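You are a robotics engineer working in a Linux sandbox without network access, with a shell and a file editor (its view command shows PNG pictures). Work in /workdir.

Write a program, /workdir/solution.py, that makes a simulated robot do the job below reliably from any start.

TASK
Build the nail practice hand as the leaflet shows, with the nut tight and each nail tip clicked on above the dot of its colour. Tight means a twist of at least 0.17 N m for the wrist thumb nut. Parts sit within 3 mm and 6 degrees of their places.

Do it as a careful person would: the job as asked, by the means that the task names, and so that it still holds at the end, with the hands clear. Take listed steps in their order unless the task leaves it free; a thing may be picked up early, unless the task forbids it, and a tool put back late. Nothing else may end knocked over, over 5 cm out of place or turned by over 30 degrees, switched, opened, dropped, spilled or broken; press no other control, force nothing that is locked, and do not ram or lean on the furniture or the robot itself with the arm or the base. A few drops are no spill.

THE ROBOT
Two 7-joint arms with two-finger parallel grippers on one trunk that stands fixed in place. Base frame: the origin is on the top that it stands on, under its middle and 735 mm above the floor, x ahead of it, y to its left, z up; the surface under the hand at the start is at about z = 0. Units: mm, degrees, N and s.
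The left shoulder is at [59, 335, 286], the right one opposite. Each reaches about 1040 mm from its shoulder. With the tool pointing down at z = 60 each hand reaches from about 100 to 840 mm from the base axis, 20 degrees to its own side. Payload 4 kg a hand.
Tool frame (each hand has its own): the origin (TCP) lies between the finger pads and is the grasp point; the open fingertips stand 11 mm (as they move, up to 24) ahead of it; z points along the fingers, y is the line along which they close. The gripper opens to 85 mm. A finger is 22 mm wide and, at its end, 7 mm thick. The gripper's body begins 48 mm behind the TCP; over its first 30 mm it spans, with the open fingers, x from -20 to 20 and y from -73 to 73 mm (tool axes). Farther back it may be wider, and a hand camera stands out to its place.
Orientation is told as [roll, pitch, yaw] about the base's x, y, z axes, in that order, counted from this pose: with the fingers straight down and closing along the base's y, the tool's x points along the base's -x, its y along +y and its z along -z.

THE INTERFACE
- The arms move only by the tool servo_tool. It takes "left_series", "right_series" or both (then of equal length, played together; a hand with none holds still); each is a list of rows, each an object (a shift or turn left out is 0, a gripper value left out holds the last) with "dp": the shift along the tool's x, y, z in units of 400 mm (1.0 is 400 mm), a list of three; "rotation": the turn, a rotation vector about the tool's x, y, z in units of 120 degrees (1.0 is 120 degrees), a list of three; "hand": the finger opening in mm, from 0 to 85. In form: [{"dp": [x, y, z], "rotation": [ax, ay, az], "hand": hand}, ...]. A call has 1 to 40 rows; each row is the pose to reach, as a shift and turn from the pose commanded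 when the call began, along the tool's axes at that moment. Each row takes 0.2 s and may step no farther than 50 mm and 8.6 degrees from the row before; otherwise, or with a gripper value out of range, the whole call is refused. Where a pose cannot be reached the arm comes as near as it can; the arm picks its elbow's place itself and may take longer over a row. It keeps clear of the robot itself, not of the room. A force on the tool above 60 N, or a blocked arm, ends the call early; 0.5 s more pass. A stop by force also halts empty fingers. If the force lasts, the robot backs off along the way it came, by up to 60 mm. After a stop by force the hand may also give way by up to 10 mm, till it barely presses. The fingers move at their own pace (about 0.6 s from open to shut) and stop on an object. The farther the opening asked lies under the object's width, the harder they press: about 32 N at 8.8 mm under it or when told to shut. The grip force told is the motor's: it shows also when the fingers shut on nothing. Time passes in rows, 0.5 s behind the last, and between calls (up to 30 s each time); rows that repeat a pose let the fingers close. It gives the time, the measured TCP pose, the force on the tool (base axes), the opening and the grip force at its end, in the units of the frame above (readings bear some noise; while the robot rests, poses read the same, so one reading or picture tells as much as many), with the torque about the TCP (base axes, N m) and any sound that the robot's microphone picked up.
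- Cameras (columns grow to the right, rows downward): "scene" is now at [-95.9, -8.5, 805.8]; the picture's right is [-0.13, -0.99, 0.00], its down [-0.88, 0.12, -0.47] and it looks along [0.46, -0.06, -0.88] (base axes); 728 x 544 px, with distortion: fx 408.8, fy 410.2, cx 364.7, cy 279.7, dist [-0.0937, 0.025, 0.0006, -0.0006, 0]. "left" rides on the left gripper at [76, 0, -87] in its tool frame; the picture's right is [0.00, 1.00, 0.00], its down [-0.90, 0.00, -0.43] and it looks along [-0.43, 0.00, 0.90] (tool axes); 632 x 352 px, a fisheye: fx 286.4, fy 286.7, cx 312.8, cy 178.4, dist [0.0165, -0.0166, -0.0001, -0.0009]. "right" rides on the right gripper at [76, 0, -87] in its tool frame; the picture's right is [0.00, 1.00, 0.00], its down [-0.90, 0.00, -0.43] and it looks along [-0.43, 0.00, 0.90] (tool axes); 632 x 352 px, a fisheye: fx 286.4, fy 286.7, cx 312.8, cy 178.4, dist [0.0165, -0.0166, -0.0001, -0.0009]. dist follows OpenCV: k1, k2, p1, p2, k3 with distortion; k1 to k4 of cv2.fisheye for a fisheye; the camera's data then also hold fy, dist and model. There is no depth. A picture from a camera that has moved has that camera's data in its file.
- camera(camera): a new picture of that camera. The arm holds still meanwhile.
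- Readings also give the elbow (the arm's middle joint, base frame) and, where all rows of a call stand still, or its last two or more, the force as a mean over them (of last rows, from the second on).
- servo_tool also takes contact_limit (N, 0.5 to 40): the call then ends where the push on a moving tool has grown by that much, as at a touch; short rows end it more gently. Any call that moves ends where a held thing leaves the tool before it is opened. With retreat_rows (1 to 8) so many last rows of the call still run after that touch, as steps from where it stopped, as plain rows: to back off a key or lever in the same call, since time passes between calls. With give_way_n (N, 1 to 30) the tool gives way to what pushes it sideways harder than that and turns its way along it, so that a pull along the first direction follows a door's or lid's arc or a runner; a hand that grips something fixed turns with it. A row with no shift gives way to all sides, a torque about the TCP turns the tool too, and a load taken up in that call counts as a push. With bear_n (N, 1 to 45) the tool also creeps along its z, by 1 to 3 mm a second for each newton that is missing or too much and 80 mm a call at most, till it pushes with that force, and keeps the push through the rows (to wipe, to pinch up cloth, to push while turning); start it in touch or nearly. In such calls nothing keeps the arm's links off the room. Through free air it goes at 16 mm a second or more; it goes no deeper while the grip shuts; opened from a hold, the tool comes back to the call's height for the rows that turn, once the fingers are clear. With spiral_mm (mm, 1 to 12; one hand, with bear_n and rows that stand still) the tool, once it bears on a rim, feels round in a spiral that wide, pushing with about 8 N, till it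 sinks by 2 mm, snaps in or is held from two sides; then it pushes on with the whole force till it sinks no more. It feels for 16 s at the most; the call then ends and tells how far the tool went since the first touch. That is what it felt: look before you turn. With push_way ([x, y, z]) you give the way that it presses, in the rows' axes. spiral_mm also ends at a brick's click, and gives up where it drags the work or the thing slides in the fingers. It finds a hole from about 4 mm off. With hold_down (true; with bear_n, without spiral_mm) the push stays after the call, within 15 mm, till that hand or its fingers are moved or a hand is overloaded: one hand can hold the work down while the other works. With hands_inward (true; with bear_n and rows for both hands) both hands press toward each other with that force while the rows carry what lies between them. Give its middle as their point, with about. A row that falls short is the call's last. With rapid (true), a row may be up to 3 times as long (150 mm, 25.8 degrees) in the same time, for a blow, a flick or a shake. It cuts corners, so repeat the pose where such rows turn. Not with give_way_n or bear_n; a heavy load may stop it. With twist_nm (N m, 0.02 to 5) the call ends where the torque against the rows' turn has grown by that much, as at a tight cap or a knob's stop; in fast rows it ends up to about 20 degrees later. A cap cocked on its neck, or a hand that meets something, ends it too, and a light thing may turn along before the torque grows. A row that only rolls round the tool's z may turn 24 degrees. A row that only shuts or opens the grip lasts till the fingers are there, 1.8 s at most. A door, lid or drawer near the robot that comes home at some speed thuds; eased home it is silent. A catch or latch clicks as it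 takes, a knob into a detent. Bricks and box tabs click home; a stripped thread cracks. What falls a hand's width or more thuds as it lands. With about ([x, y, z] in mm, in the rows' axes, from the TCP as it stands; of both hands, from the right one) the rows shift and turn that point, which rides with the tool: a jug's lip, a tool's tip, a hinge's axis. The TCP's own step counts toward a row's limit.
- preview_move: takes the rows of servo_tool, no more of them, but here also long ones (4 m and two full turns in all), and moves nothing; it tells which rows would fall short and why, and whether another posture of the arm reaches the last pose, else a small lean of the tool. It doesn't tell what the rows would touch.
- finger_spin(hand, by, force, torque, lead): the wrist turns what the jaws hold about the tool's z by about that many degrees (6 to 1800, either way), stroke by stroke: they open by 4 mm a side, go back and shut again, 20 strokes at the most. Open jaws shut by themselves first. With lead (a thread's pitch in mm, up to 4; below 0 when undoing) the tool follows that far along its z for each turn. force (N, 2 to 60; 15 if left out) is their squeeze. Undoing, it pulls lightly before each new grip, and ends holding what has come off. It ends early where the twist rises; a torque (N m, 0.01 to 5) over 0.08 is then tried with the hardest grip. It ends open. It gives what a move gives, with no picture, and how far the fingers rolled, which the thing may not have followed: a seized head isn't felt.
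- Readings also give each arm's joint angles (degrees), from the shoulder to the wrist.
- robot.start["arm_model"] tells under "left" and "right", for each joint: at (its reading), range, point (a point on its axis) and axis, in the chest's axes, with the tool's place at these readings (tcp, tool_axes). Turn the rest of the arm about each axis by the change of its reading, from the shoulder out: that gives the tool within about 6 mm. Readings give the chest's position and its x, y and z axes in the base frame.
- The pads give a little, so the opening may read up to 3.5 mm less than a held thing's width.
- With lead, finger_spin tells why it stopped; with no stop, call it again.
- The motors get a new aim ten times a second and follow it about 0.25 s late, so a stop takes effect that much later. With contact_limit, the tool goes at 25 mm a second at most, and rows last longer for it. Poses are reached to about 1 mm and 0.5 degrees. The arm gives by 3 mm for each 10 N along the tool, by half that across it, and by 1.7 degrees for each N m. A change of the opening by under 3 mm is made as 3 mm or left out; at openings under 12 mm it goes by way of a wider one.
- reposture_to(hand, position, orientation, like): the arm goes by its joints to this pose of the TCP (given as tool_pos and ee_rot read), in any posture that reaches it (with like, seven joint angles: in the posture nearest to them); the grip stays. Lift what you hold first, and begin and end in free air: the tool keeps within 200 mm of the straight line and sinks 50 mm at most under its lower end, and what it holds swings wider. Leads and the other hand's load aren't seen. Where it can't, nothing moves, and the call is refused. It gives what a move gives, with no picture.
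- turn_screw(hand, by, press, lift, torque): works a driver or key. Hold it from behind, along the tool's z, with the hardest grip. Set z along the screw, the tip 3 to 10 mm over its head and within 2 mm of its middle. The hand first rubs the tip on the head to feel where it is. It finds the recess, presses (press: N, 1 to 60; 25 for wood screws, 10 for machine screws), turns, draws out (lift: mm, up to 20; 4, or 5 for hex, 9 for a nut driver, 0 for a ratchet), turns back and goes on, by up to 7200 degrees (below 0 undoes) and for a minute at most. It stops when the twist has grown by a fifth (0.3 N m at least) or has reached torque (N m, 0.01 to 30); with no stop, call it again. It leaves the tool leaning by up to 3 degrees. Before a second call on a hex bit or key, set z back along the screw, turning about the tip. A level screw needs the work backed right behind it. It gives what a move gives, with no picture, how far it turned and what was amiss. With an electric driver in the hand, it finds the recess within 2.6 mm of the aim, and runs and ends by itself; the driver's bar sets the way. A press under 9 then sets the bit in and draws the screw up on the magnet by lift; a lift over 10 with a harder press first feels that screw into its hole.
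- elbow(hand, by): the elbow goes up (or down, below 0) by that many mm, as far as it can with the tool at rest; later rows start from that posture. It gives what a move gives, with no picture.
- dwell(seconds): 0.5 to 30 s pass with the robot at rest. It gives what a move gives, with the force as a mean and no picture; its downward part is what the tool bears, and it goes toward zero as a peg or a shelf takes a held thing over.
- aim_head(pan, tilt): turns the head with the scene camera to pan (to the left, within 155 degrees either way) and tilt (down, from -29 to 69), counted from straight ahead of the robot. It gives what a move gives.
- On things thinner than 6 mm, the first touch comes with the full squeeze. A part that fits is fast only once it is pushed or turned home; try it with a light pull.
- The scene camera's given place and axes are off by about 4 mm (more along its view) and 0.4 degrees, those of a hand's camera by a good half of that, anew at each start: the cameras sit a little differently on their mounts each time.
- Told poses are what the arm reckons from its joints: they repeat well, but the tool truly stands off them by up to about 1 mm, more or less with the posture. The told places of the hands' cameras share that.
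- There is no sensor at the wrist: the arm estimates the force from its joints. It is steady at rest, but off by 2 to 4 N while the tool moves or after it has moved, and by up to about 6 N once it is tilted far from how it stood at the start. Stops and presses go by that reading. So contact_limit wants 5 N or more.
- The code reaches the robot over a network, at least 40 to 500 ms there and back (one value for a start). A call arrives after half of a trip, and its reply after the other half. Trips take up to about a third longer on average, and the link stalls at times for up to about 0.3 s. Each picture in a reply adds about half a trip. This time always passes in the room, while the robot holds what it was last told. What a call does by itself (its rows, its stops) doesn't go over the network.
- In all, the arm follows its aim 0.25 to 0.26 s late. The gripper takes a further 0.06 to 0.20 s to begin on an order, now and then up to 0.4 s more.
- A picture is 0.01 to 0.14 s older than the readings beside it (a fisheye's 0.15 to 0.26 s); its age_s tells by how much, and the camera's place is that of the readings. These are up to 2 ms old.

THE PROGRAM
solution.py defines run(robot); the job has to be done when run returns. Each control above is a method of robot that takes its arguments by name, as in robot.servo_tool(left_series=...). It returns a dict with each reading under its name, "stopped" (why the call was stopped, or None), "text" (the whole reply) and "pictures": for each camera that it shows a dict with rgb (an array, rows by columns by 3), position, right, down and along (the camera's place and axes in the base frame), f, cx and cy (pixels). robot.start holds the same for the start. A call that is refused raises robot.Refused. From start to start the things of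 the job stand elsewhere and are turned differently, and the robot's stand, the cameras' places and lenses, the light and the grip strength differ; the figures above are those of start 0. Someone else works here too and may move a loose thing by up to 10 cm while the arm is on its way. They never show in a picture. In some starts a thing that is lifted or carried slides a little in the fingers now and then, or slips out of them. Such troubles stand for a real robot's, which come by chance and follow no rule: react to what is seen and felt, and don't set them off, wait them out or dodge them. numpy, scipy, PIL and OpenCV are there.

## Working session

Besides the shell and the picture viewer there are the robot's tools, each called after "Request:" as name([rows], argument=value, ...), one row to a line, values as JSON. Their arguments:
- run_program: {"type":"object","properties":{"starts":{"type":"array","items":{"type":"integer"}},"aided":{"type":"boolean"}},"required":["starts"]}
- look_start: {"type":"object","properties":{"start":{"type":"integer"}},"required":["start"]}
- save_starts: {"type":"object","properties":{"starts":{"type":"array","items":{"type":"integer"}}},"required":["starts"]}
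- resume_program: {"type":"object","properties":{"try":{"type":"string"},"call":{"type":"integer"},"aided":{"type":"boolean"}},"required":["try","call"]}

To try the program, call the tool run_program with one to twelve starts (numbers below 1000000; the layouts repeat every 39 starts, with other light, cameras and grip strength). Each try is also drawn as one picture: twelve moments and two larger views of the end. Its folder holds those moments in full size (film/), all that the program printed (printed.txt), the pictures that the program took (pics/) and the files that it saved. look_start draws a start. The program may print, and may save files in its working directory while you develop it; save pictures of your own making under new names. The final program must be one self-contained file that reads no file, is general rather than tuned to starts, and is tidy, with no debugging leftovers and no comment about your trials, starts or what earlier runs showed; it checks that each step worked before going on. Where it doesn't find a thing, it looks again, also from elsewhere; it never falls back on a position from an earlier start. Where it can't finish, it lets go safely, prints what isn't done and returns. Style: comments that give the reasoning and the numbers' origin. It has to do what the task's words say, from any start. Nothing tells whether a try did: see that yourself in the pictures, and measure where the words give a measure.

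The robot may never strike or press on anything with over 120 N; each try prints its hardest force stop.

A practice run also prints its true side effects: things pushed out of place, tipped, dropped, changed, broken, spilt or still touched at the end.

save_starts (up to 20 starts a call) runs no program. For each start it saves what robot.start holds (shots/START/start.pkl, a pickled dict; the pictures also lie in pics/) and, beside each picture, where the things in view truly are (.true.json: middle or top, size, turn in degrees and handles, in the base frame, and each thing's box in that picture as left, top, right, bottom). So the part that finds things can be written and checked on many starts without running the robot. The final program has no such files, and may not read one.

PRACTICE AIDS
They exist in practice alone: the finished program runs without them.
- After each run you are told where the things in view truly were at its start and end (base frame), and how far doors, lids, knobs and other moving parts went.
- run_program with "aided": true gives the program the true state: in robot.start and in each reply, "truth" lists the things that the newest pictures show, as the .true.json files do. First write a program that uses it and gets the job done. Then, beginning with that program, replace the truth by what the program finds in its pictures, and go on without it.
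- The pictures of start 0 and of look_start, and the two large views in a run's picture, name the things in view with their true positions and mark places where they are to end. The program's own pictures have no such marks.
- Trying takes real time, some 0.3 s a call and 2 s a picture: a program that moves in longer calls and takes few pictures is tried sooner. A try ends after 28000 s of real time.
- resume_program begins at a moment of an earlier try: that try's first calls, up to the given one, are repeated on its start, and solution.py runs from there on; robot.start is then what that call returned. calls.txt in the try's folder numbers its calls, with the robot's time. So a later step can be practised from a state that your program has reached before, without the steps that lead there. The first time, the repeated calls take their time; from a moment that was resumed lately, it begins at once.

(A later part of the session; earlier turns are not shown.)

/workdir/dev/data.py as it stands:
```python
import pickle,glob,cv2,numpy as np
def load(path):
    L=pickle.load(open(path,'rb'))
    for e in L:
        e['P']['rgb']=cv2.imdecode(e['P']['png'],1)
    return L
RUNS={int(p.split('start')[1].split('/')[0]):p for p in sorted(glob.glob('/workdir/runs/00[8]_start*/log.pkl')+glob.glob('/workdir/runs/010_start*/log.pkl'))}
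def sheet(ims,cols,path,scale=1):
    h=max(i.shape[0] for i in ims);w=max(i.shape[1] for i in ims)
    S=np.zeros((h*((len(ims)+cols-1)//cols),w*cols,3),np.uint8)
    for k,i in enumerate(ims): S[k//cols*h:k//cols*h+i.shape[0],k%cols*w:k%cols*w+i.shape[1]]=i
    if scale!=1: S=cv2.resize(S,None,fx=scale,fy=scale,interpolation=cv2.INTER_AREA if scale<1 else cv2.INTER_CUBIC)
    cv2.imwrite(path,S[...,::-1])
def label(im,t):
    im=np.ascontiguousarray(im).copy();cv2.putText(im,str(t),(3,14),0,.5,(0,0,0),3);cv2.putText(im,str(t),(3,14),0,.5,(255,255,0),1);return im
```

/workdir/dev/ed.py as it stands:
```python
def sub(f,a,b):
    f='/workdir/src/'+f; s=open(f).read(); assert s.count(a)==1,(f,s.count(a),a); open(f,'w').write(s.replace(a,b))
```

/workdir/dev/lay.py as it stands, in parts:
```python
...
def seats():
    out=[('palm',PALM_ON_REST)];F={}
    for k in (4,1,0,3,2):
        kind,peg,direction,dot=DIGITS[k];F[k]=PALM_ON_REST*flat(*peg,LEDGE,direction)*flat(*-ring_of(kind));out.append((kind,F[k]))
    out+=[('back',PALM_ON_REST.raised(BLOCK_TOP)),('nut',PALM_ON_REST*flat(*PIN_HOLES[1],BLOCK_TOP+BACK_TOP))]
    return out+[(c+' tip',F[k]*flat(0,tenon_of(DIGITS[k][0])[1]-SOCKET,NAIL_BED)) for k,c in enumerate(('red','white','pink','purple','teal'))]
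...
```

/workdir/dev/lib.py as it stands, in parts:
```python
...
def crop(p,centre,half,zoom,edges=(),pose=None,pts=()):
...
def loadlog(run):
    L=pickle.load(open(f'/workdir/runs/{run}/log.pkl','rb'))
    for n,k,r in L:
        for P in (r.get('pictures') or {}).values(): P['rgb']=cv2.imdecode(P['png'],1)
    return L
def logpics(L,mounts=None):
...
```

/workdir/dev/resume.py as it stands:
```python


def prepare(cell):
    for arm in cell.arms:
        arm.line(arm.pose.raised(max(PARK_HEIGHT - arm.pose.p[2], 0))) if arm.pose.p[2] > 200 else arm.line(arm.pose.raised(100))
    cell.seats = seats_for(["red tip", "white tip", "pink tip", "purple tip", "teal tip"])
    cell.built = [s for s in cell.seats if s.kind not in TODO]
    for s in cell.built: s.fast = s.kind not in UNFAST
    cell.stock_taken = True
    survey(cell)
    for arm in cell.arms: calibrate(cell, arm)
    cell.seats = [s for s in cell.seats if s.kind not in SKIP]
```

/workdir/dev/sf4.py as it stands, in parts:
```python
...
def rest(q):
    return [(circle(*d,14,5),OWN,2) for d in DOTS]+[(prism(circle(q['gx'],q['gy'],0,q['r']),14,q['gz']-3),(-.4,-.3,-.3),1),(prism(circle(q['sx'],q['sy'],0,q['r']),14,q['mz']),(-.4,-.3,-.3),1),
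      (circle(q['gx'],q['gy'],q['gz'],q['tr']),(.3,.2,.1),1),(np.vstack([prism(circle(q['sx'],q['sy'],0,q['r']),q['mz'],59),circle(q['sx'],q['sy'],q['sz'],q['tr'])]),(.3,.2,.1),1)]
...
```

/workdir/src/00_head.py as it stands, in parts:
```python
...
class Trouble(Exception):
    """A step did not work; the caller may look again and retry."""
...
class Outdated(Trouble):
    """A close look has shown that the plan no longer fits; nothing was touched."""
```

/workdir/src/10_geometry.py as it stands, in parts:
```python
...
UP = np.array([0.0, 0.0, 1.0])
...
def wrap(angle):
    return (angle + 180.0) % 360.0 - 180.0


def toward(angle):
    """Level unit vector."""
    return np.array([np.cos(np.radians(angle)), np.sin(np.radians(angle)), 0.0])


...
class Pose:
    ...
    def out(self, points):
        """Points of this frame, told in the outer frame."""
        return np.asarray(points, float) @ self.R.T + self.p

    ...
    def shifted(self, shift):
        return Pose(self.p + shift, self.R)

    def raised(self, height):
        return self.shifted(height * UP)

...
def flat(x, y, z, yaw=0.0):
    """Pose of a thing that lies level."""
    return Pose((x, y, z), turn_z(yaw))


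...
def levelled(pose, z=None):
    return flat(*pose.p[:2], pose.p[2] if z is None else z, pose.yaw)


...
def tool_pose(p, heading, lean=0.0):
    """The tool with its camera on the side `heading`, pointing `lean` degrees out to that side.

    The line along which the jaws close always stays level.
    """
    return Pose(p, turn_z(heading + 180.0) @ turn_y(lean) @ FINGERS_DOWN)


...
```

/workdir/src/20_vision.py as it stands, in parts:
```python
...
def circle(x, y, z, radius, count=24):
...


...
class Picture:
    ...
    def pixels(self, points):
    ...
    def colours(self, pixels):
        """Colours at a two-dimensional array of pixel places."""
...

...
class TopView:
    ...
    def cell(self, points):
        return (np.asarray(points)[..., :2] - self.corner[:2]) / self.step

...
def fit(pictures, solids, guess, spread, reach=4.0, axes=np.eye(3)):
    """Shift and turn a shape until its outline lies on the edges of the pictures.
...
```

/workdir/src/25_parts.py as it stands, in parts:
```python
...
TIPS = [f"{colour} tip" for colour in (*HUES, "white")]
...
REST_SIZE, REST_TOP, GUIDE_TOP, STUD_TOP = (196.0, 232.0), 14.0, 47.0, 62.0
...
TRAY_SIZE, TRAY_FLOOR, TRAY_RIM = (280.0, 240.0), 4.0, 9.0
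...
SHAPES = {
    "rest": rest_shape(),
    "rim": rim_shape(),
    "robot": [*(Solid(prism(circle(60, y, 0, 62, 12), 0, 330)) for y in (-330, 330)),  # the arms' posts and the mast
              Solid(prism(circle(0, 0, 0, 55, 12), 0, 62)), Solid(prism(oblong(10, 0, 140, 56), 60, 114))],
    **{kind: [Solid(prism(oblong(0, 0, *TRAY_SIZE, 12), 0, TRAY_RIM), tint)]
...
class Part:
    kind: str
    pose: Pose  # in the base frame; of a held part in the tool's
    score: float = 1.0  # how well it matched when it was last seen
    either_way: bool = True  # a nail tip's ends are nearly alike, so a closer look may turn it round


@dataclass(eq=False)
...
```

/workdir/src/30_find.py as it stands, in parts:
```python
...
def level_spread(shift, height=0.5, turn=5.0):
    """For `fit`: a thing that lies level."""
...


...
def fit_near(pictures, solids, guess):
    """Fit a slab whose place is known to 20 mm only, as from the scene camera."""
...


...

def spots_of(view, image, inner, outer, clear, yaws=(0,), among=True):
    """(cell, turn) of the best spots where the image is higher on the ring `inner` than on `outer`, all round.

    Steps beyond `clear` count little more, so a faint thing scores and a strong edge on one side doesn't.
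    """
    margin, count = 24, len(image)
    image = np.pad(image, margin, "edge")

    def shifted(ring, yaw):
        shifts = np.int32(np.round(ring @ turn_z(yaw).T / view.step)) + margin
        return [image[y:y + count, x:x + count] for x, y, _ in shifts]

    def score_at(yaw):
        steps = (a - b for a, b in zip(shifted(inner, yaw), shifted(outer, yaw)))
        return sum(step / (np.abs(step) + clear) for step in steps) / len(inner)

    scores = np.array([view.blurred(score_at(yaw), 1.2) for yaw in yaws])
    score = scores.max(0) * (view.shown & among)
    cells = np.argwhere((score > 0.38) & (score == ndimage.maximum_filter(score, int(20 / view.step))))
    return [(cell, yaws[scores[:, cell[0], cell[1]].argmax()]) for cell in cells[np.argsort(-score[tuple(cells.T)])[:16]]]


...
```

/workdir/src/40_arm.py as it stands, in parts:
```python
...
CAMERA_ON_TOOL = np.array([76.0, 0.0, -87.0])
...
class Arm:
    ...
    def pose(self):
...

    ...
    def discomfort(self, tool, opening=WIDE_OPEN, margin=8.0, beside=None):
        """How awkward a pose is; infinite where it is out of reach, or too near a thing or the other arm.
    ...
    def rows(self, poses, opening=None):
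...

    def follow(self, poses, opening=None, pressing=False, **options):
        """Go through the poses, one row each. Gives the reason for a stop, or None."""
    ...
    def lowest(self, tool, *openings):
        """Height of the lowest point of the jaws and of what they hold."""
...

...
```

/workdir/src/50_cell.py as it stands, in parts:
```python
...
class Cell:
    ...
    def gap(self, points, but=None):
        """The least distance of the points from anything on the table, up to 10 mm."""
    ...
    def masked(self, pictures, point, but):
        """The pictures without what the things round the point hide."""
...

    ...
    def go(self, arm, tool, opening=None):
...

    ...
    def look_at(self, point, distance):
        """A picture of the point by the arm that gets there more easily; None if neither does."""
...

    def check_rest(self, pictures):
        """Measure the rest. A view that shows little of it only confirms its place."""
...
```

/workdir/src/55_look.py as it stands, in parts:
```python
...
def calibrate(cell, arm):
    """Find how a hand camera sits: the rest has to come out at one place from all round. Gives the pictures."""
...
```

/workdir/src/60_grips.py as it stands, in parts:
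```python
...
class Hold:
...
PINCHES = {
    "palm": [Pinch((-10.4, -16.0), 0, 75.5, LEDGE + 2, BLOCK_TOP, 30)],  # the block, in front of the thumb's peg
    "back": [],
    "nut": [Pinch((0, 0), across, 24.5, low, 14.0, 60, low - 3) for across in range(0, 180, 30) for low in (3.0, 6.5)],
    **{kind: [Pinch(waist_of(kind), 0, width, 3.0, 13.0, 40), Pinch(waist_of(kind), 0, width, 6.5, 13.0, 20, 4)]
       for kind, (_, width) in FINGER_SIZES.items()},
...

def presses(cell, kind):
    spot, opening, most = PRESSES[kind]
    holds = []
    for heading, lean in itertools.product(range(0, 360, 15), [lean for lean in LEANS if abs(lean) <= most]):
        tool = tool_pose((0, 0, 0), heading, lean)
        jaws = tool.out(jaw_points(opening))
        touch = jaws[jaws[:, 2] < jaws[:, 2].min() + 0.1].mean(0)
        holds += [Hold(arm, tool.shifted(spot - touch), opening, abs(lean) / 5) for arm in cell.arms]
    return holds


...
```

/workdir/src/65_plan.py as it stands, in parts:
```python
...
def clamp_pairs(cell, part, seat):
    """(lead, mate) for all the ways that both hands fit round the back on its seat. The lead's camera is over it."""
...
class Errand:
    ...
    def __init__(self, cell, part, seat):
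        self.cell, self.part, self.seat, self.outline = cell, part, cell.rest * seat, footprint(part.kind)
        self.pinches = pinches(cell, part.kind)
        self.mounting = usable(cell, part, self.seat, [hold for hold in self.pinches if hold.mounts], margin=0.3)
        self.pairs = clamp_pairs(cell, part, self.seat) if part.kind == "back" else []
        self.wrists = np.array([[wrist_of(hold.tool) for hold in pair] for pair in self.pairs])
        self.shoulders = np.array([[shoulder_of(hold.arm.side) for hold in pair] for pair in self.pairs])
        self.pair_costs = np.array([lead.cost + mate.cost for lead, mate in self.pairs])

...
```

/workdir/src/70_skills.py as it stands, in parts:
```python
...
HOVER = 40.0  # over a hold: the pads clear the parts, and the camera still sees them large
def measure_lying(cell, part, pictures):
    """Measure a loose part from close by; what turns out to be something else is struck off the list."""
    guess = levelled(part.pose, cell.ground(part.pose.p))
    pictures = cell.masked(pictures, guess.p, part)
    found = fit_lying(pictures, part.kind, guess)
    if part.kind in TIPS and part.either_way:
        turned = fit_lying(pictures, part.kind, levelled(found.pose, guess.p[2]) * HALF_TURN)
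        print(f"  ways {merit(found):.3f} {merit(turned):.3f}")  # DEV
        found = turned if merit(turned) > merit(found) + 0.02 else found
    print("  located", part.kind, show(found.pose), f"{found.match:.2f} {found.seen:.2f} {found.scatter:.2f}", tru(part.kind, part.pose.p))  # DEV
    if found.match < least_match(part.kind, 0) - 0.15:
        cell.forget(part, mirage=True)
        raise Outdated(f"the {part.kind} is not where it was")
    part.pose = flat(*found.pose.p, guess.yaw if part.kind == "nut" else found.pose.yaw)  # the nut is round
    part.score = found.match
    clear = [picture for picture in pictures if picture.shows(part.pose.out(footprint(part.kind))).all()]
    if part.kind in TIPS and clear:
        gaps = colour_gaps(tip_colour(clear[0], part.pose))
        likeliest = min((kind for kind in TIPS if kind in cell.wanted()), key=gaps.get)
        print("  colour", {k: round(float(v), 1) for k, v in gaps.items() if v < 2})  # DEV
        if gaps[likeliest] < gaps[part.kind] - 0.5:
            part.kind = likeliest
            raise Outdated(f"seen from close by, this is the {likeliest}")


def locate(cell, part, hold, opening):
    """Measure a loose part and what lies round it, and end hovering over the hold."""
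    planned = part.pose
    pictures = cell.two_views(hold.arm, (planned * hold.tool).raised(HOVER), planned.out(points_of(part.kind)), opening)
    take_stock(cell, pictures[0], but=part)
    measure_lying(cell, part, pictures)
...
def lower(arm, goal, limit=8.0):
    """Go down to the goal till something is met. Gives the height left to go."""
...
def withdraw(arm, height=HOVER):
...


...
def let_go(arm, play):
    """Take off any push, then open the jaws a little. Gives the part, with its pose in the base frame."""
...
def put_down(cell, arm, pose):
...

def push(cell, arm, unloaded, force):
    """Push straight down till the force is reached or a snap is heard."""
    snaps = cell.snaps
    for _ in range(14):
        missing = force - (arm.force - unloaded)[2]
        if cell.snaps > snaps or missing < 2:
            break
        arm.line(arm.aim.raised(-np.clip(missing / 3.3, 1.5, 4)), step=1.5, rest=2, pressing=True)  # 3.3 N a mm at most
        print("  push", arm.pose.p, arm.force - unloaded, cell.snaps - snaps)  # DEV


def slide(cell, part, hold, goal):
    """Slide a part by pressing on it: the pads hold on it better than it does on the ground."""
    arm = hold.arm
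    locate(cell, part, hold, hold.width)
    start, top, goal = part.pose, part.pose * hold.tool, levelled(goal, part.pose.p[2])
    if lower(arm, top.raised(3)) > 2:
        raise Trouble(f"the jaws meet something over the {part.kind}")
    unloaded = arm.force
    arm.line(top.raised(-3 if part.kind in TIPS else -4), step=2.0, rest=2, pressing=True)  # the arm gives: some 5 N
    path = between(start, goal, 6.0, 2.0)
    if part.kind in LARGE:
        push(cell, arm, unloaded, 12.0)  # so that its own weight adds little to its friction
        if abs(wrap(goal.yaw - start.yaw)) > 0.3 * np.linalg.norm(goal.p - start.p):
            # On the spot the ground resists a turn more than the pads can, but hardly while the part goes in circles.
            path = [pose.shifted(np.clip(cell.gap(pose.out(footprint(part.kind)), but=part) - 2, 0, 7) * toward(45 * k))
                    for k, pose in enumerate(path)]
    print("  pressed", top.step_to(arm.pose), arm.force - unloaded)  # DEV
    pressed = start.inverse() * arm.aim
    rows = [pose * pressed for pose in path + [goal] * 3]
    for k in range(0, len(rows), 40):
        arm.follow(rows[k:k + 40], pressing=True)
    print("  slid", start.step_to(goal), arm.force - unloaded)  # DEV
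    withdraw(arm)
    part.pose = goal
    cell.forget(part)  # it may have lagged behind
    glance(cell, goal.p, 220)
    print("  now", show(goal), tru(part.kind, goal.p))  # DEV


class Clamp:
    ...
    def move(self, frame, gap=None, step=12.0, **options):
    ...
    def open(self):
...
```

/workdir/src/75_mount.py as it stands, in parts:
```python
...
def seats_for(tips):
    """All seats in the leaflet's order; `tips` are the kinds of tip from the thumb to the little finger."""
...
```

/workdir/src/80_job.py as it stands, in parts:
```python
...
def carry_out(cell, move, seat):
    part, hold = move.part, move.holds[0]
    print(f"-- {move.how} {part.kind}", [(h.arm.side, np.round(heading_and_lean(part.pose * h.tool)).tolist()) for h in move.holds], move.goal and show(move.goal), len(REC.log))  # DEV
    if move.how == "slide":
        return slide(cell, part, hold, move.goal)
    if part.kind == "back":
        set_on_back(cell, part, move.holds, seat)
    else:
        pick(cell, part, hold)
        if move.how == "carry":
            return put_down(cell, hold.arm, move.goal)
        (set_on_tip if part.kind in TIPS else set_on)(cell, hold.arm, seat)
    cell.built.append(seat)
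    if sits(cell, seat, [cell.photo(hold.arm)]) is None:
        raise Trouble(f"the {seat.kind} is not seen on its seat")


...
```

```bash
cd /workdir/dev; export OMP_NUM_THREADS=1 OPENBLAS_NUM_THREADS=1; cat > _a.py <<'E'
from ed import sub
sub('25_parts.py','''    either_way: bool = True  # a nail tip's ends are nearly alike, so a closer look may turn it round
''','''    either_way: bool = True  # a nail tip's ends are nearly alike, so a closer look may turn it round
    overturned: bool = False  # a tip that has fallen may lie on its dome; its pose is still told as if it were upright
''')
sub('30_find.py','''def spots_of(view''','''def shows_socket(picture, kind, pose):
    """Whether a tip lies on its dome: then a patch of the socket's size is darker than its rim all round."""
    rim = np.array([(a * x, b * y, 0) for x, y in ((1, 0), (1, 0.6), (0.5, 1)) for a in (1, -1) for b in (1, -1)])
    spots = np.array([[(x, y, 8.0)] for x in np.arange(-1, 1.1, 0.5) for y in np.arange(-7, 7.1, 0.5)])
    inner, outer = (picture.colours(picture.pixels(pose.out(spots + rim * size))).mean(-1) + 1
                    for size in ((1.9, 3.2, 0), (3.7, 5.2, 0)))
    # A white socket is the faintest, at about 0.92; the glints on a coloured dome can feign 0.96.
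    return (inner / outer).max(1).min() < (0.96 if kind == "white tip" else 0.88)


def spots_of(view''')
sub('60_grips.py','''def presses(cell, kind):''','''def turning_pinches(cell):
    """Holds on a tip that lies on its dome, leaning as far as the gripper's bulk allows."""
    pinch = replace(PINCHES[TIPS[0]][0], high=8.0)
    return [Hold(arm, pinch.tool(heading, 65), pinch.width, 0.0) for heading in (90, -90) for arm in cell.arms]


def presses(cell, kind):''')
sub('65_plan.py','''        self.pairs = clamp_pairs(''','''        if part.overturned:  # then it has to be turned over first, and not to reach its seat
            self.mounting = turning_pinches(cell)
        self.pairs = clamp_pairs(''')
sub('70_skills.py','''            raise Outdated(f"seen from close by, this is the {likeliest}")
''','''            raise Outdated(f"seen from close by, this is the {likeliest}")
        was_overturned, lying = part.overturned, levelled(part.pose, guess.p[2])
        part.overturned = any(shows_socket(picture, part.kind, lying) for picture in clear)
        if part.overturned:
            part.pose = lying
        if part.overturned != was_overturned:
            raise Outdated(f"the {part.kind} lies the other way up")
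''')
sub('70_skills.py','''def push(cell, arm, unloaded, force):''','''def turn_over(cell, arm):
    """Lean the tool the other way and let go. Turned by 115 degrees, the tip topples from its end onto its underside."""
    def cost_of(tool):
        landing, camera = circle(*tool.p[:2], TRAY_FLOOR + 4, 30), circle(*tool.out(CAMERA_ON_TOOL)[:2], TRAY_RIM + 2, 35)
        return arm.discomfort(tool, 25.0) if cell.gap(np.vstack([landing, camera])) > 1.5 else np.inf

    tools = [tool_pose(tray.pose.out((x, y, 0)), heading, -50) for tray in cell.trays
             for x in (-60, 0, 60) for y in (-50, 0, 50) for heading in range(0, 360, 30)]
    tool = min((tool.raised(TRAY_FLOOR + 4 - arm.lowest(tool, arm.grip)) for tool in tools), key=cost_of)
    if np.isinf(cost_of(tool)):
        raise Trouble(f"there is no room to turn the {arm.held.kind} over")
    cell.go(arm, tool.raised(HOVER))
    lower(arm, tool)
    part = let_go(arm, 5.0)
    cell.last_seen[part.kind] = part.pose.p
    withdraw(arm)


def push(cell, arm, unloaded, force):''')
sub('70_skills.py','''        arm.follow(rows[k:k + 40], pressing=True)
''','''        if arm.follow(rows[k:k + 40], pressing=True):
            break
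''')
sub('80_job.py','''            return put_down(cell, hold.arm, move.goal)
''','''            return put_down(cell, hold.arm, move.goal)
        if part.overturned:
            return turn_over(cell, hold.arm)
''')
E
python3 _a.py; python3 undef.py; cd ..; cat > mkr.sh <<'E'
#!/bin/bash
# ./mkr.sh 'TODO=[..];UNFAST=[];SKIP=[]'
cd /workdir; echo "$1" > tmp/opts.py; ./build.sh src/[0-8]*.py dev/helpers.py dev/resume.py tmp/opts.py dev/wrap.py
E
chmod +x mkr.sh; ./mkr.sh 'TODO=["purple tip","teal tip"];UNFAST=[];SKIP=["teal tip"]'; sed -n 578,584p runs/021_start18/calls.txt; cat dev/t_route.py | head -50
```

```text
undefined set()
unused {'tpose'} set()
2469 solution.py
578 1281.3 s camera
579 1283.3 s servo_tool
580 1284.8 s servo_tool
581 1286.5 s servo_tool
582 1290.5 s servo_tool
583 1294.4 s servo_tool
584 1296.0 s servo_tool
from lay import *
import sys
# kinematic stand-in for the robot: checks that plans and routes exist
class Kin:
    class Refused(Exception): pass
    def __init__(s,start): s.r={k:v for k,v in start.items() if k!='pictures'};s.r['text']='';s.r['stopped']=None;s.rows=0;s.calls=0;s.worst=99
    def servo_tool(s,**kw):
        s.calls+=1
        for arm in s.cell.arms:
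            rows=kw.get(arm.side+'_series')
            if not rows: continue
            base=arm.aim;prev=base;s.rows+=len(rows);assert len(rows)<=40
            for r in rows:
                p=base*Pose(np.array(r['dp'])*400,Rotation.from_rotvec(np.array(r['rotation'])*120,degrees=True).as_matrix())
                d=prev.step_to(p);assert np.linalg.norm(d[:3])<=50 and np.linalg.norm(d[3:])<=8.6,d;prev=p
            s.put(arm,p,rows[-1].get('hand'))
        return s.r
    def put(s,arm,p,hand=None):
        k=arm.side;s.r[k+'_tool_pos']=p.p;s.r[k+'_ee_rot']=Rotation.from_matrix(p.R@FINGERS_DOWN).as_euler('xyz',degrees=True)
        b=best_posture(k,p)
        if b: s.r[k+'_joint angles']=b[1];s.r[k+'_elbow']=b[2]
        if hand is not None: s.r[k+'_opening']=hand
    def elbow(s,**kw): return s.r
    def reposture_to(s,**kw): raise SystemExit('reposture')
def hs(h,pose):
    t=pose*h.tool;return f"{h.arm.side[0]}({heading_and_lean(t)[0]:.0f},{heading_and_lean(t)[1]:.0f},r{np.degrees(np.arcsin(t.R[2,1])):.0f})"
_connect=connect;STAT=[]
def connect(a,b,f):
    t=time.time();r=_connect(a,b,f);STAT.append((time.time()-t,len(r) if r else 0));return r
import lib;lib.connect=connect
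for n in map(int,sys.argv[1:]):
    cell=layout(n);K=cell.robot=Kin(cell.robot.start);K.cell=cell;cell.readings=K.r;cell.photo=lambda arm:None;STAT.clear()
    t0=time.time();print('==',n,len(cell.loose),flush=True);S=seats_for(['red tip','white tip','pink tip','purple tip','teal tip'])
    for arm in cell.arms: arm.line(arm.pose.raised(PARK_HEIGHT-arm.pose.p[2]))
    for arm in cell.arms: arm.park()
    for tray in cell.trays: cell.look_at(tray.pose.p,270)
    for seat in S:
        kind=seat.kind;c=[p for p in cell.loose if p.kind==kind]
        if not c: cell.built.append(seat);continue
        part=c[0];msg=[];t1=time.time();E=Errand(cell,part,seat.pose)
        try:
          for k in range(8):
            for margin in (2.0,1.0,0.3):
                m=E.next_move(margin)
                if m: break
            if not m:
                for o in sorted((o for o in cell.loose if o is not part and np.linalg.norm(o.pose.p-part.pose.p)<280),key=lambda o:np.linalg.norm(o.pose.p-part.pose.p)):
                    m=Errand(cell,o,next(s for s in S if s.kind==o.kind).pose).stopover(1.0,part.pose.p)
                    if m: break
            if not m: msg.append('STUCK');break
```

Request:
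resume_program(try="021_start18", call=584, aided=true)

```text
start 18: the program ran to its end; ended at 1343 s after 20 calls; force stops 0; side effects: none; picture: runs/022_start18/film.png
truly, at the start (base frame, mm): practice hand rest middle [543.0, 37.0, 31.0], turned -175.0 degrees; palm piece middle [822.0, -67.0, 16.0], turned -161.0 degrees; practice thumb middle [216.0, -52.0, 12.0], turned -180.0 degrees; practice finger middle [544.0, -159.0, 8.0], turned -117.0 degrees; practice long finger middle [262.0, -88.0, 12.0], turned -4.0 degrees; practice finger middle [167.0, -61.0, 12.0], turned -180.0 degrees; practice little finger middle [314.0, -54.0, 12.0], turned 180.0 degrees; hand back piece middle [963.0, -24.0, 10.0], turned -154.0 degrees; red nail tip middle [239.0, 32.0, 8.0], turned 120.0 degrees; white nail tip middle [147.0, 101.0, 4.0], turned 173.0 degrees; pink nail tip middle [158.0, 143.0, 4.0], turned -134.0 degrees; purple nail tip middle [151.0, 33.0, 8.0], turned 39.0 degrees; teal nail tip middle [192.0, 28.0, 8.0], turned 106.0 degrees; wrist thumb nut middle [781.0, 39.0, 11.0], turned -171.0 degrees; practice hand leaflet middle [668.0, -318.0, 133.0], turned -179.0 degrees; card reader enter key middle [564.0, -536.0, 210.0], slid to -0.0 (shut 0.0, open 2.0)
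truly, at the end (base frame, mm): practice hand rest middle [543.0, 37.0, 31.0], turned -175.0 degrees; palm piece middle [559.0, -9.0, 26.0], turned -175.0 degrees; practice thumb middle [498.0, 1.0, 34.0], turned -119.0 degrees; practice finger middle [512.0, 65.0, 34.0], turned -152.0 degrees; practice long finger middle [540.0, 81.0, 34.0], turned -167.0 degrees; practice finger middle [574.0, 74.0, 34.0], turned 177.0 degrees; practice little finger middle [604.0, 61.0, 34.0], turned 159.0 degrees; hand back piece middle [559.0, -8.0, 44.0], turned -175.0 degrees; red nail tip middle [474.0, 14.0, 41.0], turned -119.0 degrees; white nail tip middle [495.0, 98.0, 41.0], turned -153.0 degrees; pink nail tip middle [530.0, 124.0, 41.0], turned -164.0 degrees; purple nail tip middle [175.0, -50.0, 8.0], turned -104.0 degrees; teal nail tip middle [192.0, 28.0, 8.0], turned 106.0 degrees; wrist thumb nut middle [567.0, -41.0, 57.0], turned 6.0 degrees; day cream jar middle [370.0, -590.0, 217.0], turned -180.0 degrees; payment card middle [490.0, -550.0, 185.0], turned 90.0 degrees
truly, parts that move: card reader enter key slides from 0 (shut) to 2 (open) mm: -0 at the start, -0 to -0 on the way, -0 at the end; card reader cancel key slides from 0 (shut) to 2 (open) mm: -0 at the start, -0 to -0 on the way, -0 at the end; card reader five key slides from 0 (shut) to 2 (open) mm: -0 at the start, -0 to -0 on the way, -0 at the end
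survey 0.91 {'rest': ('[551.3  40.8   0.2] yaw -174.1 tilt 0.0', np.float64(0.71)), 'green tray': ('[888.4  -9.    0. ] yaw 19.0 tilt 0.0', np.float64(0.98)), 'grey tray': ('[269.  -33.9   0. ] yaw 0.5 tilt 0.0', np.float64(0.93))}
  rest [542.   36.3   1.2] yaw -174.2 tilt 0.0 0.50 0.54 T[543, 37] z0 yaw -175 tilt 0
  rest [545.7  34.6   4.1] yaw -174.9 tilt 0.0 0.57 0.57 T[543, 37] z0 yaw -175 tilt 0
  rest [543.1  33.4  -1.1] yaw -174.5 tilt 0.0 0.44 0.48 T[543, 37] z0 yaw -175 tilt 0
Stopping: the rest is not where it was.
Not done: purple tip, teal tip.
calls 21 real 53 cpu 14 t 1343.2
```

```bash
cd /workdir/dev; export OMP_NUM_THREADS=1 OPENBLAS_NUM_THREADS=1; grep -n -A16 '^def fit_near' ../src/*.py | cut -d- -f3- | cut -c1-170; grep 'mount \(left\|right\)' ../runs/021_start18/printed.txt; cat > _b.py <<'E'
from lib import *
L=loadlog('022_start18');ims=[]
class R: start=L[0][2]
cell=Cell(R);cell.seats=seats_for(["red tip", "white tip", "pink tip", "purple tip", "teal tip"]);cell.built=cell.seats[:-2]
for (i,cam,p,tr,read),guess in zip([x for x in logpics(L) if x[1]!='scene'],[flat(551.3,40.8,0,-174.1)]*3):
    for g in (guess,flat(543,37,0,-175)):
        cell.rest=g;P=cell.masked([p],g.p,'rest')
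        f=fit(P,SHAPES['rest'],g,level_spread(3,1,1.5),reach=5);h=fit_near(P,SHAPES['rest'],g)
        print(i,cam,f.pose.p.round(1),round(f.match,2),round(f.seen,2),h.pose.p.round(1),round(h.match,2))
    ims.append(crop(P[0],g.p+14*UP,150,480,f.edges,f.pose))
cv2.imwrite('/workdir/tmp/v.png',np.hstack(ims)[...,::-1])
E
python3 _b.py
```

```text
../src/30_find.py:57:def fit_near(pictures, solids, guess):
    """Fit a slab whose place is known to 20 mm only, as from the scene camera."""
    rough = best_of(fit(pictures, solids, guess.shifted((x, y, 0)), level_spread(8, turn=2), reach=8)
                    for x in (0, -12, 12) for y in (0, -12, 12))
    return fit(pictures, solids, levelled(rough.pose, 0), level_spread(4, 1.0, 2), reach=4)


def find_rest(picture, solids):
    """The rest is the dark slab; its dots, and what is built on it, tell which way round it lies."""
    view = TopView(picture, WORK_AREA[0] + 10 * UP, WORK_AREA[1], 3.0)
    level, rgb = view.rgb.mean(2), balanced(view)
    dark = (level < 0.8 * np.percentile(level[view.shown], 75)) & (hue_and_chroma(rgb)[1] < 30)
    return best_of(fit([picture], solids, slab * flat(0, 0, 0, turn), level_spread(6), reach=9)
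                   for slab in find_slabs(view, REST_SIZE, dark + 0.8 * is_skin(rgb)) for turn in (0, 180))


def find_trays(picture, rest):
mount left 4 [-0.3  1.6  9.1 -0.   0.1  0.  -1.6 -3.8  0. ]
mount right 4 [-1.3  0.   0.9 -0.   0.   0.  -0.7 -1.1 -0. ]
9 left [ 5.515e+02  3.830e+01 -3.000e-01] 0.2 0.48 [542.2  36.4   1. ] 0.51
9 left [542.5  36.3   1. ] 0.63 0.49 [542.5  36.3   1. ] 0.63
13 left [ 5.489e+02  3.690e+01 -1.000e-01] 0.41 0.52 [548.5  36.4   0. ] 0.41
13 left [545.4  36.    1.7] 0.4 0.56 [547.4  35.8   1.4] 0.46
16 left [5.481e+02 3.920e+01 3.000e-01] 0.37 0.54 [ 5.456e+02  4.020e+01 -3.000e-01] 0.36
16 left [546.6  37.9   3.4] 0.5 0.54 [5.441e+02 3.060e+01 3.000e-01] 0.53
```

View /workdir/tmp/v.png

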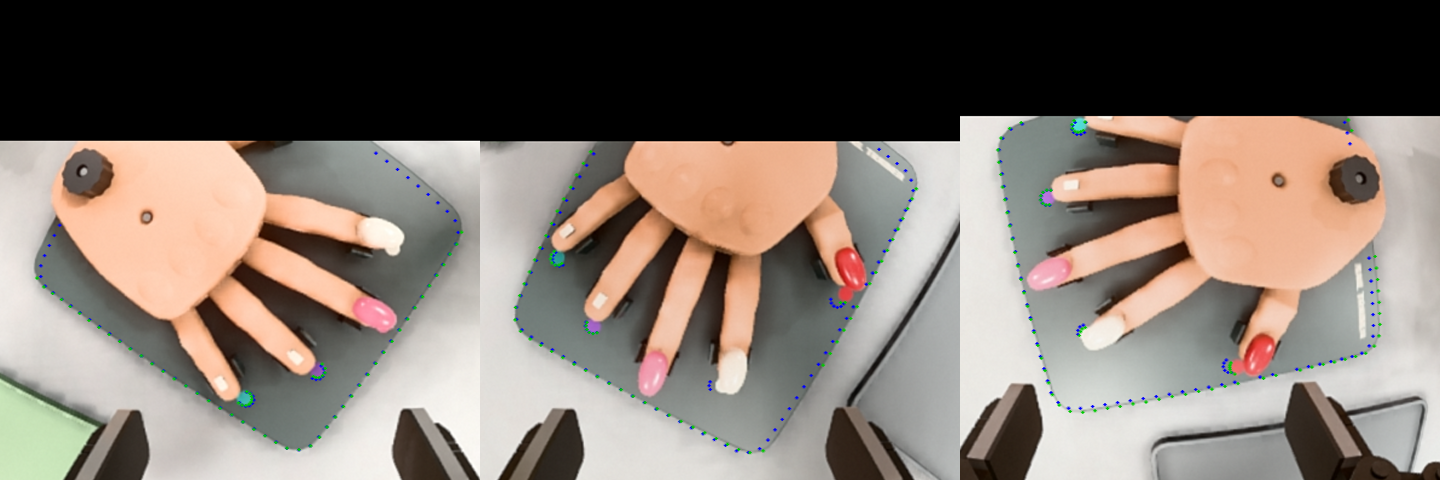

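```bash
cd /workdir; for f in runs/02[01]_*/printed.txt; do echo -n "${f:5:11} "; awk '/^dots/{exit} /^  rest/{for(i=1;i<=NF;i++) if($i=="tilt") printf "%s ",$(i+2)} /^mount/{sub(/.*\[/,""); printf "[z %s] ",$3}' $f; echo; done; grep -n -A45 '^def level_spread' src/20_vision.py | cut -d- -f2- | head -60
```

```text
020_start0/ 0.97  0.96  0.96  0.93  [z -1.2] 0.94  0.95  0.95  0.93  [z -4.] 
020_start1/ 0.97  0.95  0.96  0.95  [z -3.7] 0.96  0.97  0.95  0.94  [z -0.2] 
020_start14 0.91  0.89  0.96  0.93  [z -1.5] 0.95  0.95  0.95  0.92  [z 0.7] 
020_start16 0.95  0.94  0.96  0.95  [z 0.7] 0.95  0.96  0.93  0.92  [z 1.4] 
020_start17 0.95  0.95  0.97  0.95  [z 1.1] 0.96  0.96  0.97  0.96  [z -1.8] 
020_start2/ 0.94  0.94  0.93  0.93  [z 3.2] 0.95  0.96  0.96  0.96  [z 1.6] 
020_start25 0.92  0.93  0.93  0.93  [z -2.1] 0.94  0.95  0.97  0.96  [z -2.9] 
020_start3/ 0.96  0.94  0.94  0.95  [z -1.4] 0.97  0.98  0.97  0.96  [z -2.3] 
020_start4/ 0.97  0.97  0.96  0.97  [z -2.7] 0.97  0.97  0.97  0.98  [z -0.6] 
020_start5/ 0.94  0.96  0.95  0.92  [z 0.5] 0.94  0.96  0.93  0.94  [z -2.4] 
020_start6/ 0.91  0.94  0.93  0.92  [z -2.5] 0.96  0.96  0.97  0.97  [z -1.4] 
020_start8/ 0.97  0.97  0.96  0.94  [z 3.1] 0.94  0.95  0.94  0.94  [z 1.5] 
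021_start11 0.95  0.96  0.97  0.96  [z 1.1] 0.94  0.94  0.93  0.95  [z -2.] 
021_start12 0.91  0.91  0.94  0.92  [z 0.5] 0.93  0.94  0.90  0.93  [z 0.1] 
021_start13 0.95  0.96  0.93  0.92  [z 1.7] 0.95  0.94  0.93  0.92  [z -1.5] 
021_start15 0.94  0.95  0.96  0.95  [z -0.9] 0.95  0.94  0.95  0.95  [z -5.5] 
021_start18 0.91  0.91  0.93  0.91  [z 9.1] 0.97  0.96  0.96  0.98  [z 0.9] 
021_start19 0.89  0.90  0.92  0.87  [z 2.2] 0.92  0.94  0.87  0.89  [z 0.2] 
021_start7/ 0.91  0.93  0.97  0.93  [z 0.9] 0.93  0.93  0.95  0.96  [z 1.5] 
021_start9/ 0.96  0.96  0.96  0.95  [z -1.7] 0.95  0.95  0.94  0.94  [z 0.6] 
```

```bash
cd /workdir/dev; export OMP_NUM_THREADS=1 OPENBLAS_NUM_THREADS=1; cat > _b.py <<'E'
from lib import *
import io,contextlib
tru=lambda *a:'';show=lambda p:''
import lib;lib.tru=tru;lib.show=show
L=loadlog('022_start18');ims=[]
class R: start=L[0][2];Refused=Exception
cell=Cell(R);cell.seats=seats_for(["red tip", "white tip", "pink tip", "purple tip", "teal tip"]);cell.built=cell.seats[:-2]
for (i,cam,p,tr,read) in [x for x in logpics(L,{'left':np.array([-.3,1.6,9.1,0,.1,0])}) if x[1]!='scene']:
    o=[]
    for r in (8,16):
      for a in range(0,360,90):
        cell.rest=flat(543,37,0,-174).shifted(r*toward(a))
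        with contextlib.redirect_stdout(io.StringIO()):
            try: f=cell.check_rest([p]);o.append(f"{np.linalg.norm(cell.rest.p[:2]-(543,37)):.1f}/{f.match:.2f}")
            except Trouble: o.append('X')
    print(i,o)
E
python3 _b.py
```

```text
9 ['0.7/0.87', '0.8/0.98', '0.8/0.92', '0.8/0.87', '0.8/0.78', '0.8/0.96', '0.7/0.78', '0.8/0.79']
13 ['0.9/0.81', '0.7/0.98', '0.9/0.86', '0.8/0.82', '0.9/0.75', '0.8/0.98', '0.8/0.75', '0.9/0.75']
16 ['0.8/0.76', '0.7/0.94', '0.8/0.82', '0.7/0.78', '0.8/0.70', '0.8/0.88', '0.7/0.69', '0.8/0.70']
```

```bash
cd /workdir; python3 - <<'E'
s=open('dev/resume.py').read()
s=s.replace("    for arm in cell.arms: calibrate(cell, arm)\n","    for arm, m in zip(cell.arms, MOUNTS): arm.mount = np.array(m, float)\n    cell.check_rest([cell.look_at(cell.rest.p + REST_TOP * UP, 230)])\n")
open('dev/resume.py','w').write(s)
E
./mkr.sh 'TODO=["purple tip","teal tip"];UNFAST=[];SKIP=["teal tip"];MOUNTS=[[-.3,1.6,9.1,0,.1,0],[-1.3,0,.9,0,0,0]]'
```

```text
2470 solution.py
```

Request:
resume_program(try="021_start18", call=584, aided=true)

```text
start 18: the program ran to its end; ended at 1687 s after 195 calls; force stops 0; side effects: none; picture: runs/023_start18/film.png
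truly, at the start (base frame, mm): practice hand rest middle [543.0, 37.0, 31.0], turned -175.0 degrees; palm piece middle [822.0, -67.0, 16.0], turned -161.0 degrees; practice thumb middle [216.0, -52.0, 12.0], turned -180.0 degrees; practice finger middle [544.0, -159.0, 8.0], turned -117.0 degrees; practice long finger middle [262.0, -88.0, 12.0], turned -4.0 degrees; practice finger middle [167.0, -61.0, 12.0], turned -180.0 degrees; practice little finger middle [314.0, -54.0, 12.0], turned 180.0 degrees; hand back piece middle [963.0, -24.0, 10.0], turned -154.0 degrees; red nail tip middle [239.0, 32.0, 8.0], turned 120.0 degrees; white nail tip middle [147.0, 101.0, 4.0], turned 173.0 degrees; pink nail tip middle [158.0, 143.0, 4.0], turned -134.0 degrees; purple nail tip middle [151.0, 33.0, 8.0], turned 39.0 degrees; teal nail tip middle [192.0, 28.0, 8.0], turned 106.0 degrees; wrist thumb nut middle [781.0, 39.0, 11.0], turned -171.0 degrees; practice hand leaflet middle [668.0, -318.0, 133.0], turned -179.0 degrees; card reader enter key middle [564.0, -536.0, 210.0], slid to -0.0 (shut 0.0, open 2.0)
truly, at the end (base frame, mm): practice hand rest middle [543.0, 37.0, 31.0], turned -175.0 degrees; palm piece middle [559.0, -9.0, 26.0], turned -175.0 degrees; practice thumb middle [498.0, 1.0, 34.0], turned -119.0 degrees; practice finger middle [512.0, 65.0, 34.0], turned -152.0 degrees; practice long finger middle [541.0, 81.0, 34.0], turned -167.0 degrees; practice finger middle [573.0, 74.0, 34.0], turned 177.0 degrees; practice little finger middle [605.0, 60.0, 34.0], turned 159.0 degrees; hand back piece middle [559.0, -8.0, 44.0], turned -175.0 degrees; red nail tip middle [474.0, 14.0, 41.0], turned -119.0 degrees; white nail tip middle [495.0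, 98.0, 41.0], turned -153.0 degrees; pink nail tip middle [531.0, 123.0, 41.0], turned -164.0 degrees; purple nail tip middle [576.0, 110.0, 41.0], turned 169.0 degrees; teal nail tip middle [192.0, 28.0, 8.0], turned 106.0 degrees; wrist thumb nut middle [567.0, -41.0, 57.0], turned 6.0 degrees; day cream jar middle [370.0, -590.0, 217.0], turned -180.0 degrees; payment card middle [490.0, -550.0, 185.0], turned 90.0 degrees
truly, parts that move: card reader enter key slides from 0 (shut) to 2 (open) mm: -0 at the start, -0 to -0 on the way, -0 at the end; card reader five key slides from 0 (shut) to 2 (open) mm: -0 at the start, -0 to -0 on the way, -0 at the end
yaw 176.4 tilt 0.0 True
  push [577.4 109.8  69.5] [0.3 0.4 0.3] 0
  push [577.6 109.7  69.1] [0.2 0.1 4.9] 0
  push [577.9 109.7  68.9] [-2.3  1.4 11.3] 0
  push [578.1 109.5  68.8] [-4.6  2.5 17.9] 0
  push [578.2 109.4  68.6] [-7.   3.9 24.8] 0
  push [578.4 109.2  68.5] [-9.5  5.6 31.8] 0
  push [578.3 109.2  68.5] [-10.3   5.9  37.6] 0
  push [578.5 109.2  68.5] [-13.2   7.2  41.5] 0
  push [578.5 109.3  68.4] [-14.3   7.9  45. ] 0
Trying again: the purple tip doesn't click on.
survey 0.91 {'rest': ('[551.3  40.8   0.2] yaw -174.1 tilt 0.0', np.float64(0.69)), 'green tray': ('[888.6  -8.9   0. ] yaw 19.2 tilt 0.0', np.float64(0.98)), 'grey tray': ('[269.  -34.1   0. ] yaw 0.6 tilt 0.0', np.float64(0.92))}
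survey 0.92 {'rest': ('[552.1  41.5   0.2] yaw -174.1 tilt 0.0', np.float64(0.69)), 'green tray': ('[888.6  -8.9   0. ] yaw 19.2 tilt 0.0', np.float64(0.98)), 'grey tray': ('[269.  -34.1   0. ] yaw 0.6 tilt 0.0', np.float64(0.92))}
survey 0.92 {'rest': ('[551.1  40.6   0.2] yaw -174.0 tilt 0.0', np.float64(0.7)), 'green tray': ('[888.1  -9.    0. ] yaw 19.1 tilt 0.0', np.float64(0.98)), 'grey tray': ('[268.6 -34.6   0. ] yaw 0.6 tilt 0.0', np.float64(0.93))}
survey 0.92 {'rest': ('[550.6  38.9   0.2] yaw -174.1 tilt 0.0', np.float64(0.7)), 'green tray': ('[888.1  -9.    0. ] yaw 19.1 tilt 0.0', np.float64(0.98)), 'grey tray': ('[268.6 -34.6   0. ] yaw 0.6 tilt 0.0', np.float64(0.93))}
  rest [543.6  36.2  -0.3] yaw -174.6 tilt 0.0 0.97 0.47 T[543, 37] z0 yaw -175 tilt 0
  rest [543.6  36.4   0.4] yaw -174.7 tilt 0.0 0.92 0.69 T[543, 37] z0 yaw -175 tilt 0
  sits purple tip [ 0.8 -1.   0.6  0.   0.  -6.6] 0.86 1.00 T[577, 110] z38 yaw 167 tilt 0 wanted [576.4 110.5  36.9] yaw 176.2 tilt 0.0 True
  rest [542.6  36.1  -0.2] yaw -174.5 tilt 0.0 0.93 0.45 T[543, 37] z0 yaw -175 tilt 0
  sits purple tip [ 0.9 -0.9  1.8  0.  -0.  -7. ] 0.90 1.00 T[577, 110] z38 yaw 167 tilt 0 wanted [575.2 110.4  36.4] yaw 176.4 tilt 0.0 True
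  push [575.9 109.3  70.3] [0.3 0.3 1. ] 0
  push [576.7 109.   68.9] [-1.2  0.7  5.9] 0
  push [577.  108.7  68.7] [-2.1  1.6 12.2] 0
  push [577.4 108.5  68.8] [-4.5  2.  18.9] 0
  push [577.5 108.5  68.7] [-6.3  3.1 23.9] 0
  push [577.7 108.5  68.7] [-8.8  4.3 30.9] 0
  push [577.6 108.5  68.7] [-9.4  5.3 37.1] 0
  push [577.7 108.4  68.6] [-11.    6.2  42. ] 0
  [191] servo_tool heard: snap
  push [577.5 108.4  67.4] [-11.3   7.3  43.5] 1
The hand is built, its nut tight and all tips clicked on.
calls 196 real 535 cpu 65 t 1686.5
```

```bash
cd /workdir; grep -vE '^survey|^  (rest|tray)' runs/023_start18/printed.txt | cut -c1-190 | head -70
```

```text
== palm 9
== little finger 9
== finger 9
== thumb 9
== finger 9
== long finger 9
== back 9
== nut 9
== red tip 9
== white tip 9
== pink tip 9
== purple tip 9
search ['purple tip'] 250 [270. -30.   0.] 753
  stock [('purple tip', [174.0, -51.0], 0.97), ('teal tip', [192.0, 28.0], 0.96)] dropped []
-- mount purple tip [('left', [-17.0, 0.0])] None 12
  stock [('teal tip', [192.0, 28.0], 0.94), ('purple tip', [175.0, -50.0], 0.94)] dropped []
  ways 0.540 0.143
  located purple tip [175.1 -50.1   6.9] yaw 75.8 tilt 0.0 0.88 1.00 0.35 T[175, -50] z4 yaw -104 tilt 180
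  colour {'purple tip': 0.2}
Planning anew: the purple tip lies the other way up.
-- mount purple tip [('left', [166.0, 65.0])] None 18
elbow left [ 26.9  77.6 -50.6  82.    1.6  75.1 122.9]
  -> [ 43.9  66.  -15.4  82.6 -28.   81.7 149.1]
  stock [] dropped []
  ways 0.599 0.444
  located purple tip [174.  -49.1   4.3] yaw 76.2 tilt 0.0 0.95 1.00 0.35 T[175, -50] z4 yaw -104 tilt 180
  colour {'purple tip': 0.2}
  at grip [ 0.1 -0.3 -0.1  0.  -0.2  0.1] [-1.1 -0.6 -0.4]
  ground -0.1 [ 0.3 -0.9  2.5] 4.0
  gripped 14.0 27.2 [-0.9  0.1  0.  -0.  -0.  -1. ] 0.84
search ['purple tip'] 250 [870. -90.   0.] 750
  stock [('purple tip', [853.0, -80.0], 0.96)] dropped []
-- carry purple tip [('right', [18.0, 30.0])] [776.6  -3.1   4. ] yaw -101.5 tilt 0.0 56
  stock [('purple tip', [853.0, -80.0], 0.96)] dropped []
  ways 0.816 0.365
  located purple tip [852.6 -79.6   4.1] yaw -71.5 tilt 0.0 0.99 1.00 0.17 T[852, -79] z4 yaw -72 tilt 0
  colour {'pink tip': 1.7, 'purple tip': 0.3}
  at grip [ 0.2 -0.  -0.2  0.  -0.3 -0.1] [-1.   0.   0.9]
  ground 0.0 [-0.8 -0.2  4.1] 4.1
  gripped 14.4 26.7 [ 0.1 -0.7  0.  -0.   0.  -0.3] 0.98
  in hand [-0.4  0.5  0. ] [-0. -0. -0.] 0.96 0.60 0.26 [776.9  -3.   43.5] yaw -101.8 tilt 0.0 T[776, -2] z43 yaw -102 tilt 0
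  in hand [-0.4  0.6  0. ] [-0.  -0.  -0.1] 0.96 0.60 0.25 [776.9  -3.1  43.5] yaw -101.9 tilt 0.1 T[776, -2] z43 yaw -102 tilt 0
-- mount purple tip [('left', [-11.0, 20.0])] None 79
elbow left [ 48.1  53.8  45.   59.3 -54.9  52.1  37.4]
  -> [ 41.2  50.4  26.4  58.8 -36.3  45.6  28.6]
elbow left [ 41.7  61.7  36.5  55.6 -33.9  51.7   1.2]
  -> [ 37.8  60.   25.7  55.2 -22.   49.3  -4.6]
  stock [('purple tip', [776.0, -2.0], 0.97)] dropped []
  ways 0.833 0.361
  located purple tip [776.4  -2.2   4.2] yaw -101.1 tilt 0.0 0.99 1.00 0.16 T[777, -2] z4 yaw -102 tilt 0
  colour {'purple tip': 0.2}
  at grip [-0.3 -0.5  0.  -0.1 -0.3 -0.1] [ 0.6 -1.7  0.7]
  ground 0.0 [-0.8 -1.9  3.4] 4.2
  gripped 14.4 26.4 [ 0.1 -1.  -0.   0.   0.  -0.8] 0.85
  base finger [ 0.8 -0.7  0.1  0.   0.  -0.1] 0.90 0.57 T[574, 74] z26 yaw 177 tilt 0 [574.1  73.9  26.4] yaw 176.4 tilt 0.0
  in hand [ 1. -0. -0.] [-0.   0.  -0.1] 0.71 0.63 0.55 [575.8 111.7  70.6] yaw 176.4 tilt 0.3 T[577, 113] z68 yaw 177 tilt 7
  in hand [ 1.1 -0.  -0. ] [-0.1  0.1  0.1] 0.71 0.63 0.57 [575.9 111.8  70.5] yaw 176.6 tilt 0.2 T[577, 113] z68 yaw 177 tilt 7
  touch [ 0.7 -0.5  3.8 -0.2 -0.1 -0.1] [-1.4  1.1  6.5] 0
  touch [-0.1 -0.5  1.8 -0.2 -0.  -0.1] [-2.5  1.5  6.4] 0
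  push [577.2 109.4  65.4] [-4.1  1.2 11.6] 0
  push [576.9 109.6  64.2] [-5.4  0.9 14.8] 0
  push [576.9 109.5  64.2] [-6.4  1.5 18.1] 0
  sits purple tip [ 1.5 -0.3  0.4  0.   0.  -5.3] 0.79 1.00 T[577, 110] z38 yaw 166 tilt 0 wanted [575.4 110.3  36.6] yaw 176.5 tilt 0.0 True
  sits purple tip [ 1.8 -0.7  1.4  0.  -0.  -8.3] 0.91 1.00 T[577, 110] z38 yaw 166 tilt 0 wanted [575.2 110.4  36.4] yaw 176.4 tilt 0.0 True
  push [577.4 109.8  69.5] [0.3 0.4 0.3] 0
  push [577.6 109.7  69.1] [0.2 0.1 4.9] 0
  push [577.9 109.7  68.9] [-2.3  1.4 11.3] 0
  push [578.1 109.5  68.8] [-4.6  2.5 17.9] 0
  push [578.2 109.4  68.6] [-7.   3.9 24.8] 0
  push [578.4 109.2  68.5] [-9.5  5.6 31.8] 0
```

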